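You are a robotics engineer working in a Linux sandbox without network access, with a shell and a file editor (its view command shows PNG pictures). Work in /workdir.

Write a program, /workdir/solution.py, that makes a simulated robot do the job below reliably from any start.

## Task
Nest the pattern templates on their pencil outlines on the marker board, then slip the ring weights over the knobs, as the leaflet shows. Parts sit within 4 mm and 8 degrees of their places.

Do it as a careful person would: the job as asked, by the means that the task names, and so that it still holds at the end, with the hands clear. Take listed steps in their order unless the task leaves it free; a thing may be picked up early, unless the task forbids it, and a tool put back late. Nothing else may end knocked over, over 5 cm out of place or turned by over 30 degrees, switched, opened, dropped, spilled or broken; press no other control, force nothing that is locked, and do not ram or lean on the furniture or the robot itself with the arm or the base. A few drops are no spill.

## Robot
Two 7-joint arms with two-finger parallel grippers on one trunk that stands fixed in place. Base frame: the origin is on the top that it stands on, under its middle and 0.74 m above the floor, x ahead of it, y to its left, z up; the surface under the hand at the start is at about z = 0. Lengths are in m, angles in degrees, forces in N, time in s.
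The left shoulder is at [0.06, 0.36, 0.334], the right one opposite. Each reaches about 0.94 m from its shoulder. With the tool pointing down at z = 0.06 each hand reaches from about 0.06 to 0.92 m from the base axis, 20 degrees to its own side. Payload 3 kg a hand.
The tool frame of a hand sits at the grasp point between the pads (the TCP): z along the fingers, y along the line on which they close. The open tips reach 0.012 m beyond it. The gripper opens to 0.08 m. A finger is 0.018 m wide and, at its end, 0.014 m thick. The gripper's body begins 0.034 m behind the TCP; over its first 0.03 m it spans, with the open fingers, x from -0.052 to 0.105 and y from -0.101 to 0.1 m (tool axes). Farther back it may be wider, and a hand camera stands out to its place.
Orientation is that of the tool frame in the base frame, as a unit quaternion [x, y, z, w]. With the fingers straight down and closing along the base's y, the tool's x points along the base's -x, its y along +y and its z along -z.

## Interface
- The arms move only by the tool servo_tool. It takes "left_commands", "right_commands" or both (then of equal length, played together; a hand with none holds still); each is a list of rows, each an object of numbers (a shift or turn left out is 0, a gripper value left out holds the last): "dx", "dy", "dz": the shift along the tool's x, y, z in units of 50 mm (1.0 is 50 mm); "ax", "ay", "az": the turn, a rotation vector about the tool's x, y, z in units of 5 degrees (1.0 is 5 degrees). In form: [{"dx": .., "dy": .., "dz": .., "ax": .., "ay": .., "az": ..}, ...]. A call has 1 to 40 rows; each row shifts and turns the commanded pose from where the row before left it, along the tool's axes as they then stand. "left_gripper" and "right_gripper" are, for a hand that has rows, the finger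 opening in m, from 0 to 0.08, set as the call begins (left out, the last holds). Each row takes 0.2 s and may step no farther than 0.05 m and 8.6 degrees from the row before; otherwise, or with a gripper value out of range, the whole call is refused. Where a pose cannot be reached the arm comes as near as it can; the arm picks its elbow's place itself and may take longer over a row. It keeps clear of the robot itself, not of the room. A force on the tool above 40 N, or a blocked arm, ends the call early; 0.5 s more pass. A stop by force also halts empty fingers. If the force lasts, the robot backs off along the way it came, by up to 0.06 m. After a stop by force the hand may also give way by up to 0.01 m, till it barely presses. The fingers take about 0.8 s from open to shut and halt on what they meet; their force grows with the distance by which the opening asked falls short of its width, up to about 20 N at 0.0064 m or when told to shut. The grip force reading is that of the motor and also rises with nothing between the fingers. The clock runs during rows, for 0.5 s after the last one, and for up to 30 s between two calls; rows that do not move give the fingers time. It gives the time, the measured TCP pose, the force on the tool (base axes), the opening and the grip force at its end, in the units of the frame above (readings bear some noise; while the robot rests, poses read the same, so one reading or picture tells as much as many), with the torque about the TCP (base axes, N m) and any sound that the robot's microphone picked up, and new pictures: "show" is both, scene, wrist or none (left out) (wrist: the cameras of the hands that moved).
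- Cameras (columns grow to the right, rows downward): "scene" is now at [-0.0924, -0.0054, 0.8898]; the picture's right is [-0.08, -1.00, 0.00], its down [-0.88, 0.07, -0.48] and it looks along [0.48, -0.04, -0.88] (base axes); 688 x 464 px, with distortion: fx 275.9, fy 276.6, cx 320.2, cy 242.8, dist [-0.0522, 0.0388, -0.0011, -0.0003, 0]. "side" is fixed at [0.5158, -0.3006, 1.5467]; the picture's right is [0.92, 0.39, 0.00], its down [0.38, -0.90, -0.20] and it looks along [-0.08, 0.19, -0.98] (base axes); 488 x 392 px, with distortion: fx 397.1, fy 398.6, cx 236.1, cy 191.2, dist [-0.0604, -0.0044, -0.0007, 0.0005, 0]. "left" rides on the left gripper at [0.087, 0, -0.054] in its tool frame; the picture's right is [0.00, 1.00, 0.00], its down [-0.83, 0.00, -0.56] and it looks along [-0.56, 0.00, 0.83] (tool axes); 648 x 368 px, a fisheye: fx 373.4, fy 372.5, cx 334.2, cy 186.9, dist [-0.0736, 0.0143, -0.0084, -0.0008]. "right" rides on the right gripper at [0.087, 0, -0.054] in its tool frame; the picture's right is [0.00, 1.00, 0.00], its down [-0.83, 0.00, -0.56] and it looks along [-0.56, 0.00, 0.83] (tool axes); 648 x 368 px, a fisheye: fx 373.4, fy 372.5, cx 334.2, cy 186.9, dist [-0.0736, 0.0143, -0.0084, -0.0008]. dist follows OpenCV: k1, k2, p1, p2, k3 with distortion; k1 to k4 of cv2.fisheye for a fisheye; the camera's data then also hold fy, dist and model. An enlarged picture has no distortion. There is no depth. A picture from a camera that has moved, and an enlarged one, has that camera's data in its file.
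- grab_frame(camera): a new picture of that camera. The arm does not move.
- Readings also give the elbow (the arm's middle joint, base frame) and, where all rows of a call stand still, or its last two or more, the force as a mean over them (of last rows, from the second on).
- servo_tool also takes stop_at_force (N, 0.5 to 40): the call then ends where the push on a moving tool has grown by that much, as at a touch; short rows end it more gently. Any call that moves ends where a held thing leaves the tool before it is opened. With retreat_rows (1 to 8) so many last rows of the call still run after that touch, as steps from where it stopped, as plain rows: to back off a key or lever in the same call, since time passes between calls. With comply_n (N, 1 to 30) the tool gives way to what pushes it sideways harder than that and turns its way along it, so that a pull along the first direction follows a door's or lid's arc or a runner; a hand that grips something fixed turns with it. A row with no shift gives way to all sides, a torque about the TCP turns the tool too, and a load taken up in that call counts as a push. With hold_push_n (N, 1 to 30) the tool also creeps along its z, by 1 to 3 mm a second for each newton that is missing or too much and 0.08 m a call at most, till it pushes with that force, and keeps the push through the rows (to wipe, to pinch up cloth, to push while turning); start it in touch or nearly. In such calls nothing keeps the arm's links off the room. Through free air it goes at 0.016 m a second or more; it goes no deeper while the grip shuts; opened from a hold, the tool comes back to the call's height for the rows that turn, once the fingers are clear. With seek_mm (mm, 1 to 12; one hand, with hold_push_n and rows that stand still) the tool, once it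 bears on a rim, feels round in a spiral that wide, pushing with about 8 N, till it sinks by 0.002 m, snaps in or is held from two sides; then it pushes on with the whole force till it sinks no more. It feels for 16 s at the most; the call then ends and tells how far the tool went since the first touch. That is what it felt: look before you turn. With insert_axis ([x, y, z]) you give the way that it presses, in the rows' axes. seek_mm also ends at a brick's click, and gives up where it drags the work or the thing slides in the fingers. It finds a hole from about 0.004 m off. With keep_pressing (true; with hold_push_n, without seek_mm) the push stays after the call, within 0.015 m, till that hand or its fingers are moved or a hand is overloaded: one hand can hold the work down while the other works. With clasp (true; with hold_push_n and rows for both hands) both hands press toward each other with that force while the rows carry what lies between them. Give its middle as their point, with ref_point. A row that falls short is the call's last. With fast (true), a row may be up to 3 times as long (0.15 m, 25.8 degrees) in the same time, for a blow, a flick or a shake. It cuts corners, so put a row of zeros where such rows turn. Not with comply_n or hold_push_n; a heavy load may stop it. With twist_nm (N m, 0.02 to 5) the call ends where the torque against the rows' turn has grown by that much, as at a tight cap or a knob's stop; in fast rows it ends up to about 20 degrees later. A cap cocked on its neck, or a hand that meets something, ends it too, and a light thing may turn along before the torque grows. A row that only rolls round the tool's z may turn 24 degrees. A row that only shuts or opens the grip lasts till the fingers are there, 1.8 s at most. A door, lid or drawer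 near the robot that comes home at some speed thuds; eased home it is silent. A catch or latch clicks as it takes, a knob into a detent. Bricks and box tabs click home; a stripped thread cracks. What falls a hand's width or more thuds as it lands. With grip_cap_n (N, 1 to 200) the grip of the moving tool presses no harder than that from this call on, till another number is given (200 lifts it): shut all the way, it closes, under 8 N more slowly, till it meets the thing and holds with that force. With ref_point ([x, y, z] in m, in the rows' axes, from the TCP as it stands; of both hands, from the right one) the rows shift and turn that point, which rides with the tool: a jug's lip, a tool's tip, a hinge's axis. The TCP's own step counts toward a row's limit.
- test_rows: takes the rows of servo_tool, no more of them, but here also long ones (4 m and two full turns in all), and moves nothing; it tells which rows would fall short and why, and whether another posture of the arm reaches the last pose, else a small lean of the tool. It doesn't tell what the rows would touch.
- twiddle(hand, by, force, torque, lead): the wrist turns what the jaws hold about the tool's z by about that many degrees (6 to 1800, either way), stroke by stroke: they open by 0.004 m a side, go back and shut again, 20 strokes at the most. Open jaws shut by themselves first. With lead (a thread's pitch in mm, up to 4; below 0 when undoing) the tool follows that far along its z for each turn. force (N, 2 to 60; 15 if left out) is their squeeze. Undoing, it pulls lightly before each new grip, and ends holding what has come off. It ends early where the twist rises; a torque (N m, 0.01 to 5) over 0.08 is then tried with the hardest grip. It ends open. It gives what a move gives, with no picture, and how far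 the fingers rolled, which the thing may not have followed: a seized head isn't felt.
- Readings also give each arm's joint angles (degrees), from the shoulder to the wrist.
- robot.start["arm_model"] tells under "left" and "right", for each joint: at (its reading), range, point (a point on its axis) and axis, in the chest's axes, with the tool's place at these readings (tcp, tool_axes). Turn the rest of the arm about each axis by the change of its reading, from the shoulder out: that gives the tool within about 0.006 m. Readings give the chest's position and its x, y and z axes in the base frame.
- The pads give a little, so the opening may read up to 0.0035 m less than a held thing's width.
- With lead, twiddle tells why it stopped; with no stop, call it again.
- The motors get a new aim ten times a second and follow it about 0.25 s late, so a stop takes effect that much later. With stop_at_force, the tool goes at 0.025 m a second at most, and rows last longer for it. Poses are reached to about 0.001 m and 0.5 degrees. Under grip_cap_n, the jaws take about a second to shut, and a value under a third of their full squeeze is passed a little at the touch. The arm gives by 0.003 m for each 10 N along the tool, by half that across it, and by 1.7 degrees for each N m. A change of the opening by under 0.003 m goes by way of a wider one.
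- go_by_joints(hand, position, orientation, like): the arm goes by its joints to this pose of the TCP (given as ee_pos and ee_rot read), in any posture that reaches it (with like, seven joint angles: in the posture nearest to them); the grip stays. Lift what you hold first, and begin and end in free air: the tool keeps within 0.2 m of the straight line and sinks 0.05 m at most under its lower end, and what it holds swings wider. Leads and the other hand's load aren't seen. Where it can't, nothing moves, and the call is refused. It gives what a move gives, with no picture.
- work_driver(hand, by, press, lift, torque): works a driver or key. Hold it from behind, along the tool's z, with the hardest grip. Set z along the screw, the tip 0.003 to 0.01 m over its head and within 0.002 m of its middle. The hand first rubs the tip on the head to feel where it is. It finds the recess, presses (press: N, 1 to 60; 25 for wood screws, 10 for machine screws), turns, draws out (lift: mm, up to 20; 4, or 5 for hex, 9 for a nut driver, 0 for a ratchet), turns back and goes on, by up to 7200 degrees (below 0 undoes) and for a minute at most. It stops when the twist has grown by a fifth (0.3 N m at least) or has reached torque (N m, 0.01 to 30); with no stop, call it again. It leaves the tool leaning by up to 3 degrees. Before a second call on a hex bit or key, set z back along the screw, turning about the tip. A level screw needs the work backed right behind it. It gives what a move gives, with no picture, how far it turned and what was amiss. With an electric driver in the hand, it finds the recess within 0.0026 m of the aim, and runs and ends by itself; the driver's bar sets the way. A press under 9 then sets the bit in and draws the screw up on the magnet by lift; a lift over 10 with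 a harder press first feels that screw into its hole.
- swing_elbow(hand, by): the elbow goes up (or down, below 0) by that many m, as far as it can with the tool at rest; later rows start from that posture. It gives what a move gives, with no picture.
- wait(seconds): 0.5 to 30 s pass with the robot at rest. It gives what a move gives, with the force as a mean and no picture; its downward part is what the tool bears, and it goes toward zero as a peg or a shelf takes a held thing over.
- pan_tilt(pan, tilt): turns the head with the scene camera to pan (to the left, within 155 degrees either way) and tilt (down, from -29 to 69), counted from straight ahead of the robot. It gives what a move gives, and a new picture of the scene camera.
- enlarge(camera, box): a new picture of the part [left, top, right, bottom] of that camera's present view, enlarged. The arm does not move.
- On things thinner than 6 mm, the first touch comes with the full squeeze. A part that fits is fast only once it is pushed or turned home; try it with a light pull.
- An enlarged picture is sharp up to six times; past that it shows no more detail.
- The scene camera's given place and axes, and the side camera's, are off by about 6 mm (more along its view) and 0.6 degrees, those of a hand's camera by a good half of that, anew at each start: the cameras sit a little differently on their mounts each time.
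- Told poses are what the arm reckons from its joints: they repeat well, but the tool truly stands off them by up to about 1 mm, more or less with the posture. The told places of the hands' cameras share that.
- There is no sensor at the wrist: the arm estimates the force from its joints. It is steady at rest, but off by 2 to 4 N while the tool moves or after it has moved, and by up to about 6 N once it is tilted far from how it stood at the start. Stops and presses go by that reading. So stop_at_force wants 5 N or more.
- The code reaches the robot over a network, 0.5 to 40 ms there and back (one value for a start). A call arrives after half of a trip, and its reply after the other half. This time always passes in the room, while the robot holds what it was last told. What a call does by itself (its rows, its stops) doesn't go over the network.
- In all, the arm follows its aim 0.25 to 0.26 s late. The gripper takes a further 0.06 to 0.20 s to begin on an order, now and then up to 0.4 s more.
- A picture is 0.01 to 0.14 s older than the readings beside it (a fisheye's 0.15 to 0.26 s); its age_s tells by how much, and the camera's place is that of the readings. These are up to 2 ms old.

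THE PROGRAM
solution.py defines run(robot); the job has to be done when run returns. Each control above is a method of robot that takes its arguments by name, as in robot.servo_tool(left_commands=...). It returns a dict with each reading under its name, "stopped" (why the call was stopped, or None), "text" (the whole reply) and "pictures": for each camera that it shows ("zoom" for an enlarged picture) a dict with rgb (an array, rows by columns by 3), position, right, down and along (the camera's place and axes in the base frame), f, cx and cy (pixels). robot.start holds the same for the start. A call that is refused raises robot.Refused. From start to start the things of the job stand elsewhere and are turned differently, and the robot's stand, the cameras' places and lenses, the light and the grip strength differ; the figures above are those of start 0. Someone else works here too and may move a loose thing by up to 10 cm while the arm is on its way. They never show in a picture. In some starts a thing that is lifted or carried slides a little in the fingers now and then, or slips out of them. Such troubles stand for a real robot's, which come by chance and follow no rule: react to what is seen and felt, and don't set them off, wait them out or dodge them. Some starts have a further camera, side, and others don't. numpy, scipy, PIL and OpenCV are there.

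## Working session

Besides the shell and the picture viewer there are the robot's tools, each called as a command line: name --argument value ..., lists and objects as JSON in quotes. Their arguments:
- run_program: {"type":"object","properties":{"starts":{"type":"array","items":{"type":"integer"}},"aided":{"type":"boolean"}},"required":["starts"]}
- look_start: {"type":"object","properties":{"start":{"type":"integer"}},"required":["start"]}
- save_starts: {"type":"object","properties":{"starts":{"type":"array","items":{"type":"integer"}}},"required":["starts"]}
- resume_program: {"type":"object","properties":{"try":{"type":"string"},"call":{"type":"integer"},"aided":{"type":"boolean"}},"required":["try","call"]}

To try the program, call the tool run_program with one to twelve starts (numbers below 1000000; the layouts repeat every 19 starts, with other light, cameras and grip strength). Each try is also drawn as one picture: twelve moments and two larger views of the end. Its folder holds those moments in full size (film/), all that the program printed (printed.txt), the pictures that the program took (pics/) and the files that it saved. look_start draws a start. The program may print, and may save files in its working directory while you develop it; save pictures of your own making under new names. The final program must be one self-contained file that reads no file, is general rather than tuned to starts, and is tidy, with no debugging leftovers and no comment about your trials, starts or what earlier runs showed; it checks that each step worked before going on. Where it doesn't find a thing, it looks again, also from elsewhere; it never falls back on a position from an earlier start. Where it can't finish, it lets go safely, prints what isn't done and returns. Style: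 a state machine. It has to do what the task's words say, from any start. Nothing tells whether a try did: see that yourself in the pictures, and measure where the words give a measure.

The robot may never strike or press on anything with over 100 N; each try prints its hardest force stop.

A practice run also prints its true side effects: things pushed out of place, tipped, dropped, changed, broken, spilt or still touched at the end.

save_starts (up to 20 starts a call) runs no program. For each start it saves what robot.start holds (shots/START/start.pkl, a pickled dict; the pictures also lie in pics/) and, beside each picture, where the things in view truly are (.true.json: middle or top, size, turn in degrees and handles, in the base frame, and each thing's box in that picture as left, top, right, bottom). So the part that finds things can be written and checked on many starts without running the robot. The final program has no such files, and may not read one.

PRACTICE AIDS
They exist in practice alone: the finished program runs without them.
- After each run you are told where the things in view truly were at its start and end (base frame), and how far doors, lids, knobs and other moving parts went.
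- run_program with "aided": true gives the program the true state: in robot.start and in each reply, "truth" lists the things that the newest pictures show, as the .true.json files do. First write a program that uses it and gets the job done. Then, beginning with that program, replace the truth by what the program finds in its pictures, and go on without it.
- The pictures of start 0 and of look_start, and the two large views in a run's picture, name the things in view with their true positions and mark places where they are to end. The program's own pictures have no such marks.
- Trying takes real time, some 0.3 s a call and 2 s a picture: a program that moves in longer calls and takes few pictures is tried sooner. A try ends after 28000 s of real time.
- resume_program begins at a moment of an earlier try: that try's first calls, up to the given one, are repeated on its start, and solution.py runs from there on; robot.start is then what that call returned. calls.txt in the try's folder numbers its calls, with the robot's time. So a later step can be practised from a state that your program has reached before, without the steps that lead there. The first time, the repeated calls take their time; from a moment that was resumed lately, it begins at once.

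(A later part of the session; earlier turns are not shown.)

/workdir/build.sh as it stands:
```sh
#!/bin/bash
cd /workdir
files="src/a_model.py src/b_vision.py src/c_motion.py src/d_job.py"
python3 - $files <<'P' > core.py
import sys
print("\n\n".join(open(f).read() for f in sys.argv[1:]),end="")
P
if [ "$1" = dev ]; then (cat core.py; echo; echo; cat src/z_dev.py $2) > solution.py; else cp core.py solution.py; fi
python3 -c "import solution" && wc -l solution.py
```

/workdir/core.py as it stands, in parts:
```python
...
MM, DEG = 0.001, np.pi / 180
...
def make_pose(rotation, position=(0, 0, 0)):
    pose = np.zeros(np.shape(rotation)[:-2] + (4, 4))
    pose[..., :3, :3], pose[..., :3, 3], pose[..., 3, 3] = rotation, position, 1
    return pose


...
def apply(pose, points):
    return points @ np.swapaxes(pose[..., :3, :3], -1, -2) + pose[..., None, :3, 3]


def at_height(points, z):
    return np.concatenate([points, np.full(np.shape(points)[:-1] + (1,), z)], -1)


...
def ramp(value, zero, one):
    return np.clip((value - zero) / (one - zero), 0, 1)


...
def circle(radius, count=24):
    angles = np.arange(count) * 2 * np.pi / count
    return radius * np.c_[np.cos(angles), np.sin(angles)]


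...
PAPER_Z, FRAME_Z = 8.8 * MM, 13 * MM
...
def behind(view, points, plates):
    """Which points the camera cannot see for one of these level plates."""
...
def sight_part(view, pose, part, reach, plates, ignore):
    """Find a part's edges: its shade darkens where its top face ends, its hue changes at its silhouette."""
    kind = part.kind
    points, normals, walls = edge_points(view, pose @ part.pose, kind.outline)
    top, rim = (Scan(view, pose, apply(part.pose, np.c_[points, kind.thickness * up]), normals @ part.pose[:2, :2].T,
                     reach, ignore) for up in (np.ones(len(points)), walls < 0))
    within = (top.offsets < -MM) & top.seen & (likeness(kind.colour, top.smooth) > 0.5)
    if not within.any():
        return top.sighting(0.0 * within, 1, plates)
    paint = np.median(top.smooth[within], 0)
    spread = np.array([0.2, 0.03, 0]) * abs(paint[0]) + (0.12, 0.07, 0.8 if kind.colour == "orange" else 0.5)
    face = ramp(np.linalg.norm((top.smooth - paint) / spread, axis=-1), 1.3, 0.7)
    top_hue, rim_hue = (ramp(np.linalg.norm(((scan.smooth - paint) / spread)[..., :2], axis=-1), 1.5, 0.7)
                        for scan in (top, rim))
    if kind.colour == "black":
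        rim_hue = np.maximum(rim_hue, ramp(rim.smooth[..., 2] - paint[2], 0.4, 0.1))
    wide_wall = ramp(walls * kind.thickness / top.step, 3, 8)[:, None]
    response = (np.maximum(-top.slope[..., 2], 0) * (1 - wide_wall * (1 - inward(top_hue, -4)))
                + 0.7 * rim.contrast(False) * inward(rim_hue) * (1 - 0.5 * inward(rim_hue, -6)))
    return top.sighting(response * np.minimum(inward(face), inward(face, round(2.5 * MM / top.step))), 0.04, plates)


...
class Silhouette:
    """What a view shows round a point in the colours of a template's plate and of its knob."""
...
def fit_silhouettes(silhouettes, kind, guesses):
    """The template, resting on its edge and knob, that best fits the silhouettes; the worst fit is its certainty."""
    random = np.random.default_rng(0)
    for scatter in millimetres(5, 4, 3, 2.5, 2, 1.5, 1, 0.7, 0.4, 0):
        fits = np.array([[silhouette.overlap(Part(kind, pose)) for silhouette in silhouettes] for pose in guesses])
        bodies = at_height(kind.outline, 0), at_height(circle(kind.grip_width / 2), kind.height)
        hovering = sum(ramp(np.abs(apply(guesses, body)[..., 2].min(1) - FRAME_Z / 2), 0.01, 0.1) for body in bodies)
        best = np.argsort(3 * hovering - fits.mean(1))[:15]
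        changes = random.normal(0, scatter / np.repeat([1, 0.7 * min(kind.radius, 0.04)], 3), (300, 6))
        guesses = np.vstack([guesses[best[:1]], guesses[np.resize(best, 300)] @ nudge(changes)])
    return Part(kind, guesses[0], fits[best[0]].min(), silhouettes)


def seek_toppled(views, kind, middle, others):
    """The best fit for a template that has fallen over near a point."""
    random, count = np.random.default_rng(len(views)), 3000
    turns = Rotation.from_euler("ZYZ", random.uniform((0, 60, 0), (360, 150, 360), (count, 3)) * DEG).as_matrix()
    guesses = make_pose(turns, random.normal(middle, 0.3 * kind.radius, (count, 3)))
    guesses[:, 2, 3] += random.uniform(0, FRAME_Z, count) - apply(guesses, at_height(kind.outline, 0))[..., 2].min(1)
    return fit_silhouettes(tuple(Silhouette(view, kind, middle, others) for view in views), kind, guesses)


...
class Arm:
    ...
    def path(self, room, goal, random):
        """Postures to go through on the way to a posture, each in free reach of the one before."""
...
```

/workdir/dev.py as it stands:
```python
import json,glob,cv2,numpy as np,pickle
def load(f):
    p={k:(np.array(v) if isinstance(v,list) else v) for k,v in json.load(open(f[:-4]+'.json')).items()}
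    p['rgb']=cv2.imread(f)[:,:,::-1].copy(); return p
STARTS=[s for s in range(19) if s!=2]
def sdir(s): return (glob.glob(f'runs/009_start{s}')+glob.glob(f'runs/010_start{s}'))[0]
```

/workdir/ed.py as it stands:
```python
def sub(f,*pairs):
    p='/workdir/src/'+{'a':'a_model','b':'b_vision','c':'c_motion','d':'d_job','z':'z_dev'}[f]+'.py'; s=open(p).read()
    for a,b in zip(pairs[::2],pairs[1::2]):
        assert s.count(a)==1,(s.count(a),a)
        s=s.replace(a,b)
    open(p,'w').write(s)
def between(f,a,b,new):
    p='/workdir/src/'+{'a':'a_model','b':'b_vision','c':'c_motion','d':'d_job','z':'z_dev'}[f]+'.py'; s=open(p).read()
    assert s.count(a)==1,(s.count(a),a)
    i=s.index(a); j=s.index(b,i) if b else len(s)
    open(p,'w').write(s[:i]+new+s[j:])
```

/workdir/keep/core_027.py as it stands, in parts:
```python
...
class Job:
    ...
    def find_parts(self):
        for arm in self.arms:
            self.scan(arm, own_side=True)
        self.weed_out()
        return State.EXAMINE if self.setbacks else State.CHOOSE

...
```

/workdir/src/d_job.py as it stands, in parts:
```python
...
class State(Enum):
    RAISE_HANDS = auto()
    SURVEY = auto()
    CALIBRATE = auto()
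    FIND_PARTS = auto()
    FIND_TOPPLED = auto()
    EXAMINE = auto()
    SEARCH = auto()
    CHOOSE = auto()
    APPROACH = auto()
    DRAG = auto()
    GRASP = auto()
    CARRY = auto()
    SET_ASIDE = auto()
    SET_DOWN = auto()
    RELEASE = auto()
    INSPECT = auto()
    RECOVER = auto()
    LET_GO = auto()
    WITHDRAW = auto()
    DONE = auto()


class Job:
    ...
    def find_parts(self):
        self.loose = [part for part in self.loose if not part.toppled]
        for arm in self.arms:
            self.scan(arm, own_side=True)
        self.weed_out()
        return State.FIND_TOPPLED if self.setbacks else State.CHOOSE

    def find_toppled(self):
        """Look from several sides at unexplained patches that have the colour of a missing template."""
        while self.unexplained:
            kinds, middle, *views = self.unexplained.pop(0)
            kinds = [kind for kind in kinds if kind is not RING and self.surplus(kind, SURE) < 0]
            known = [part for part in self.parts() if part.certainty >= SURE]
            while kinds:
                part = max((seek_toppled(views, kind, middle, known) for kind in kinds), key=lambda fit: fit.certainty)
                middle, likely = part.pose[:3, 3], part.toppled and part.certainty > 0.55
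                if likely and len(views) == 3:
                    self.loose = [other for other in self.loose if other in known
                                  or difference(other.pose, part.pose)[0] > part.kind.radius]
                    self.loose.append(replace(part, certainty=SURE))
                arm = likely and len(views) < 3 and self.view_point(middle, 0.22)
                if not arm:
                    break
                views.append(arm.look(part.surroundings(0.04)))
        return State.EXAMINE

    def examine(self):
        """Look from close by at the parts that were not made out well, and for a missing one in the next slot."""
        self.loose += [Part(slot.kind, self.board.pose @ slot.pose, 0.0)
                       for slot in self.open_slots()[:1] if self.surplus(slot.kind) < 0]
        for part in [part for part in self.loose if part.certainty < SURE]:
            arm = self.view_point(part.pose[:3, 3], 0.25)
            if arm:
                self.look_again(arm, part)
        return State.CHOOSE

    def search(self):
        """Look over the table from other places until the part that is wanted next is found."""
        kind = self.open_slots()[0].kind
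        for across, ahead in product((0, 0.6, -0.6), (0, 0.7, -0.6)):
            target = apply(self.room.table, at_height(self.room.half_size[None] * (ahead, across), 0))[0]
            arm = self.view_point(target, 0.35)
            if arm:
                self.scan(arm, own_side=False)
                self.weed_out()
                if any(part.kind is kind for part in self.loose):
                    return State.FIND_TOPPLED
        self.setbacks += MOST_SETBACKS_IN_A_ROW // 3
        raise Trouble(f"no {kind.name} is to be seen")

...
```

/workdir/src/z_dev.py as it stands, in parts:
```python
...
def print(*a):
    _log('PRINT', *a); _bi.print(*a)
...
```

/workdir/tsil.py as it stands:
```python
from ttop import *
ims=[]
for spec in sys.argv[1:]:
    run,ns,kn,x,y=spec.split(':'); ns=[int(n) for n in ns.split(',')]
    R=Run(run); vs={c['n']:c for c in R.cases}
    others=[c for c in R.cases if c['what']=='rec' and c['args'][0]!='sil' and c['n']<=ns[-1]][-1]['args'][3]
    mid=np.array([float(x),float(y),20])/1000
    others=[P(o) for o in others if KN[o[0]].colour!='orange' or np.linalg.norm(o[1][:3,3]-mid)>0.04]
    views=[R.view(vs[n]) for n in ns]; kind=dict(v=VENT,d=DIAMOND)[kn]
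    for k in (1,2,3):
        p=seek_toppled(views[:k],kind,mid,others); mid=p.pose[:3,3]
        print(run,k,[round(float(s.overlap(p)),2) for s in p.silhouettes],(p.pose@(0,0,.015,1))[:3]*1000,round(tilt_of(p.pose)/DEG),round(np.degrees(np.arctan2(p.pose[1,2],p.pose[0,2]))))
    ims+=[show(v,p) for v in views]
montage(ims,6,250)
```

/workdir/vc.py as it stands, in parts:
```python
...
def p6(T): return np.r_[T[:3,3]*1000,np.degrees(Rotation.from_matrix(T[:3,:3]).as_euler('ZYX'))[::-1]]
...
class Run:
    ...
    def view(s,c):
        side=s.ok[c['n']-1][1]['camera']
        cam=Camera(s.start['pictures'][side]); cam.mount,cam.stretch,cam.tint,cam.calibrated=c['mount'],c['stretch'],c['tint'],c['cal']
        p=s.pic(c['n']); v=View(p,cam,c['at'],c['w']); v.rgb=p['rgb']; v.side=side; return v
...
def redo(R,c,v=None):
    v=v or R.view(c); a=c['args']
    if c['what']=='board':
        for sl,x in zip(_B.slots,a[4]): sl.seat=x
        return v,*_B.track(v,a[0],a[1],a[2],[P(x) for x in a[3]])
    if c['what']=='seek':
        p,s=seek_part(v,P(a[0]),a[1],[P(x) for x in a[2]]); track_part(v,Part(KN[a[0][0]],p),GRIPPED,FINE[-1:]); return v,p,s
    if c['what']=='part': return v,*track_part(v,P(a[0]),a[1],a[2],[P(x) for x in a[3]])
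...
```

```bash
cd /workdir && cat > tocc.py <<'E'
from vc import *
import json
out={}
for d in sorted(glob.glob('runs/030_*'))[:8]:
    R=Run(d); V={}
    for i,c in enumerate(R.cases):
        if c['what']=='part' and c['args'][0][0]!='ring weight' and len(c['args'][3])>0:
            if c['n'] not in V: V={c['n']:R.view(c)}
            v,p,s=redo(R,c,V[c['n']]); out[f"{d[-5:]}:{c['n']}:{i}:{c['args'][0][0]}"]=(float(s),p6(p).tolist())
json.dump(out,open(sys.argv[1],'w'))
E
time python3 tocc.py /tmp/before.json
cat > /tmp/e.py <<'E'
import sys; sys.path.insert(0,'/workdir')
from ed import *
sub('b','''    wide_wall = ramp(''','''    rim_hue[behind(view, rim.world, plates)] = 0
    wide_wall = ramp(''')
E
python3 /tmp/e.py; ./build.sh dev; python3 tocc.py /tmp/after.json; python3 - <<'E'
import json,numpy as np
a,b=json.load(open('/tmp/before.json')),json.load(open('/tmp/after.json'))
ks=[k for k in a if max(a[k][0],b[k][0])>0.7]
d=np.array([b[k][0]-a[k][0] for k in ks]); print(len(ks),d.mean(),(d>0.05).sum(),(d<-0.05).sum())
for i in list(np.argsort(d)[:10])+list(np.argsort(d)[-10:]): k=ks[i]; print(k,round(a[k][0],2),round(b[k][0],2),np.round(np.array(b[k][1])-a[k][1],1)[[0,1,5]])
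E
```

```text
2136 solution.py
836 0.00018963509676267674 4 5
20017:386:215:vent gusset 0.91 0.81 [-0.  0. -0.]
20017:252:149:vent gusset 0.92 0.84 [-0. -0.  0.]
20017:386:216:vent gusset 0.91 0.82 [-0.  0. -0.]
20017:478:269:vent gusset 0.91 0.83 [ 0.   0.1 -0.3]
20017:478:268:vent gusset 0.91 0.85 [ 0.   0.1 -0.3]
30007:376:211:vent gusset 0.91 0.89 [-0.1 -0.  -0. ]
30006:380:207:sleeve tab 0.91 0.89 [-0.   0.   0.1]
30007:376:212:vent gusset 0.92 0.91 [-0.1 -0.   0. ]
30007:347:192:sleeve tab 0.93 0.92 [-0. -0.  0.]
30001:482:246:sleeve tab 0.97 0.96 [ 0. -0. -0.]
30005:330:175:cuff 0.99 1.0 [ 0. -0.  0.]
30001:222:114:vent gusset 0.94 0.95 [-0.   0.2 -0. ]
30002:488:258:vent gusset 0.92 0.94 [-0.  0. -0.]
30002:392:205:vent gusset 0.86 0.87 [-0.   0.  -0.1]
30004:497:288:vent gusset 0.97 0.99 [-0.1 -0.1 -0. ]
20017:478:283:sleeve tab 0.95 0.97 [-0.   0.1  0. ]
30003:212:120:diamond gusset 0.7 0.76 [-0.1 -0.1 -0. ]
30005:308:165:cuff 0.67 0.79 [ 0.1 -0.3  0.1]
30005:330:176:cuff 0.67 0.81 [ 0.  -0.2  0.3]
30005:308:164:cuff 0.74 0.96 [ 0.1 -0.3  0.1]
real	0m36.194s
user	0m35.305s
sys	0m0.699s
```

```bash
cd /workdir && cat > /tmp/cmp.py <<'E'
import json,numpy as np
a,b=json.load(open('/tmp/before.json')),json.load(open('/tmp/after.json'))
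ks=[k for k in a if max(a[k][0],b[k][0])>0.7]
d=np.array([b[k][0]-a[k][0] for k in ks]); print(len(ks),d.mean(),(d>0.05).sum(),(d<-0.05).sum())
for i in list(np.argsort(d)[:4])+list(np.argsort(d)[-4:]): k=ks[i]; print(k,round(a[k][0],2),round(b[k][0],2),np.round(np.array(b[k][1])-a[k][1],1)[[0,1,5]])
E
cat > /tmp/e.py <<'E'
import sys; sys.path.insert(0,'/workdir')
from ed import *
sub('b','rim_hue[behind(view, rim.world, plates)] = 0','rim_hue[behind(view, rim.world, plates)] *= 0.3',
'''        bodies = at_height(kind.outline, 0), at_height(circle(kind.grip_width / 2), kind.height)
        hovering = sum(ramp(np.abs(apply(guesses, body)[..., 2].min(1) - FRAME_Z / 2), 0.01, 0.1) for body in bodies)
        best = np.argsort(3 * hovering - fits.mean(1))[:15]
''','''        edge_aloft, knob_aloft = (ramp(np.abs(apply(guesses, body)[..., 2].min(1) - FRAME_Z / 2), 0.01, 0.1)
                                  for body in (edge, knob))
        best = np.argsort(3 * (edge_aloft + knob_aloft * (guesses[:, 2, 2] < 0.8)) - fits.mean(1))[:15]
''',
'''    """The template, resting on its edge and knob, that best fits the silhouettes; the worst fit is its certainty."""
    random = np.random.default_rng(0)
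''','''    """The template, whichever way it rests, that best fits several silhouettes; the worst fit is its certainty."""
    random = np.random.default_rng(0)
    edge, knob = at_height(kind.outline, 0), at_height(circle(kind.grip_width / 2), kind.height)
''',
'''    """The best fit for a template that has fallen over near a point."""
    random, count = np.random.default_rng(len(views)), 3000
    turns = Rotation.from_euler("ZYZ", random.uniform((0, 60, 0), (360, 150, 360), (count, 3)) * DEG).as_matrix()
    guesses = make_pose(turns, random.normal(middle, 0.3 * kind.radius, (count, 3)))
    guesses[:, 2, 3] += random.uniform(0, FRAME_Z, count) - apply(guesses, at_height(kind.outline, 0))[..., 2].min(1)
    return fit_silhouettes(tuple(Silhouette(view, kind, middle, others) for view in views), kind, guesses)
''','''    """The best fit for a template that has fallen over near a point; from three views on, an upright one competes."""
    random, count, fits = np.random.default_rng(len(views)), 3000, []
    silhouettes = tuple(Silhouette(view, kind, middle, others) for view in views)
    for least, most in ((60, 150), (0, 15))[:1 + (len(views) > 2)]:
        turns = Rotation.from_euler("ZYZ", random.uniform((0, least, 0), (360, most, 360), (count, 3)) * DEG)
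        guesses = make_pose(turns.as_matrix(), random.normal(middle, 0.3 * kind.radius, (count, 3)))
        lowest = apply(guesses, at_height(kind.outline, 0))[..., 2].min(1)
        guesses[:, 2, 3] += random.uniform(0, FRAME_Z, count) - lowest
        fits.append(fit_silhouettes(silhouettes, kind, guesses))
    return max(fits, key=lambda fit: fit.certainty)
''')
sub('d','''    FIND_TOPPLED = auto()
    EXAMINE = auto()
''','''    EXAMINE = auto()
    FIND_TOPPLED = auto()
''','return State.FIND_TOPPLED if self.setbacks else State.CHOOSE','return State.EXAMINE if self.setbacks else State.CHOOSE',
'''                    return State.FIND_TOPPLED
        self.setbacks''','''                    return State.EXAMINE
        self.setbacks''')
s=open('/workdir/src/d_job.py').read()
a=s.index('    def find_toppled'); b=s.index('    def examine'); c=s.index('    def search')
s=s[:a]+s[b:c].replace('State.CHOOSE','State.FIND_TOPPLED')+s[a:b].replace('State.EXAMINE','State.CHOOSE')+s[c:]
open('/workdir/src/d_job.py','w').write(s)
E
python3 /tmp/e.py; ./build.sh dev; python3 tocc.py /tmp/after.json; python3 /tmp/cmp.py
sed -i "s/dict(v=VENT,d=DIAMOND)/dict(v=VENT,d=DIAMOND,t=TAB)/; s/KN\[o\[0\]\].colour!='orange'/KN[o[0]].colour=='tan'/" tsil.py
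python3 tsil.py 028_20017:404,413,416:v:300:-200 030_30010:319,330,333:t:405:-365 028_20017:459,462,465:d:595:-470 028_12:165,178,181:v:255:-74 029_8:439,483,486:v:378:-427 029_8:608,654,657:v:550:335 | grep " 3 \["
```

```text
2141 solution.py
835 0.0003125527744849453 2 0
20017:386:215:vent gusset 0.91 0.9 [ 0.1  0.1 -0.1]
30007:347:192:sleeve tab 0.93 0.92 [-0. -0.  0.]
30001:222:114:vent gusset 0.94 0.94 [-0.   0.1 -0. ]
30005:247:132:vent gusset 0.96 0.96 [0. 0. 0.]
30007:471:264:vent gusset 0.9 0.92 [-0. -0.  0.]
30005:330:176:cuff 0.67 0.71 [ 0.  -0.   0.1]
30003:212:120:diamond gusset 0.7 0.76 [-0. -0. -0.]
30005:308:164:cuff 0.74 0.81 [ 0.  -0.1  0. ]
028_20017 3 [0.81, 0.82, 0.84] [ 305.13 -202.92   16.2 ] 107 -35
030_30010 3 [0.85, 0.84, 0.86] [ 404.61 -364.61   14.16] 3 88
028_20017 3 [0.85, 0.82, 0.89] [ 596.93 -469.63   14.25] 2 150
028_12 3 [0.85, 0.91, 0.89] [247.69 -69.77  12.46] 134 -179
029_8 3 [0.78, 0.55, 0.62] [ 377.84 -427.43   16.19] 107 -65
029_8 3 [0.66, 0.76, 0.58] [549.24 333.93  11.23] 106 148
```

```bash
cd /workdir && cat > tidy.py <<'E'
import ast,re,collections
src=open('/workdir/core.py').read(); t=ast.parse(src)
loads=collections.Counter(n.id for n in ast.walk(t) if isinstance(n,ast.Name) and isinstance(n.ctx,ast.Load))
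attrs=collections.Counter(n.attr for n in ast.walk(t) if isinstance(n,ast.Attribute) and isinstance(n.ctx,ast.Load))
states=set(m.lower() for m in re.findall(r'(\w+) = auto',src))
for n in ast.walk(t):
    if isinstance(n,(ast.FunctionDef,ast.ClassDef)) and not loads[n.name] and not attrs[n.name] and n.name not in states and not n.name.startswith('__'): print('unused def',n.name)
    if isinstance(n,ast.alias) and not loads[(n.asname or n.name)]: print('unused import',n.name)
    if isinstance(n,ast.Attribute) and isinstance(n.ctx,ast.Store) and not attrs[n.attr]: print('unused attr',n.attr)
    if isinstance(n,ast.FunctionDef):
        l={m.id for m in ast.walk(n) if isinstance(m,ast.Name) and isinstance(m.ctx,ast.Load)}
        for v in {m.id for m in ast.walk(n) if isinstance(m,ast.Name) and isinstance(m.ctx,ast.Store)}|{a.arg for a in n.args.args}:
            if v not in l and v not in('_','self'): print('unused local',n.name,v)
for n in t.body:
    if isinstance(n,ast.Assign):
        for m in ast.walk(n):
            if isinstance(m,ast.Name) and isinstance(m.ctx,ast.Store) and not loads[m.id]: print('unused const',m.id)
for i,l in enumerate(src.split('\n'),1):
    if len(l)>120 or l!=l.rstrip(): print('long',i)
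print([l.strip() for l in src.split('\n') if '#' in l and '-----' not in l])
E
python3 tidy.py
```

```text
unused local spare_places places
['slack: float = 20 * MM  # How much lower it may hang once it slides or tips in the fingers.', "# The leaflet's steps: kind, x and y of the knob in mm and turn in degrees, the board's ruler at -y.", '# How far a pose may be from its guess, along and about its x, y and z; and the reaches to seek its edges in.', 'BY_TIPS = np.arange(len(LEANS)) > 8  # The last grips are by the very tips, for parts by a rim or a column.', 'SMALL_PART = 0.03  # The fingers hide too much of a part under this radius to measure it afresh.', 'SURE = 0.85  # With less of its edges seen, a long part may be measured end for end or shifted along itself.', '# ---- states: getting to know the table', '# ---- states: moving one part', '# ---- states: setbacks and the end', '# ---- looking', '# ---- planning and moving']
```

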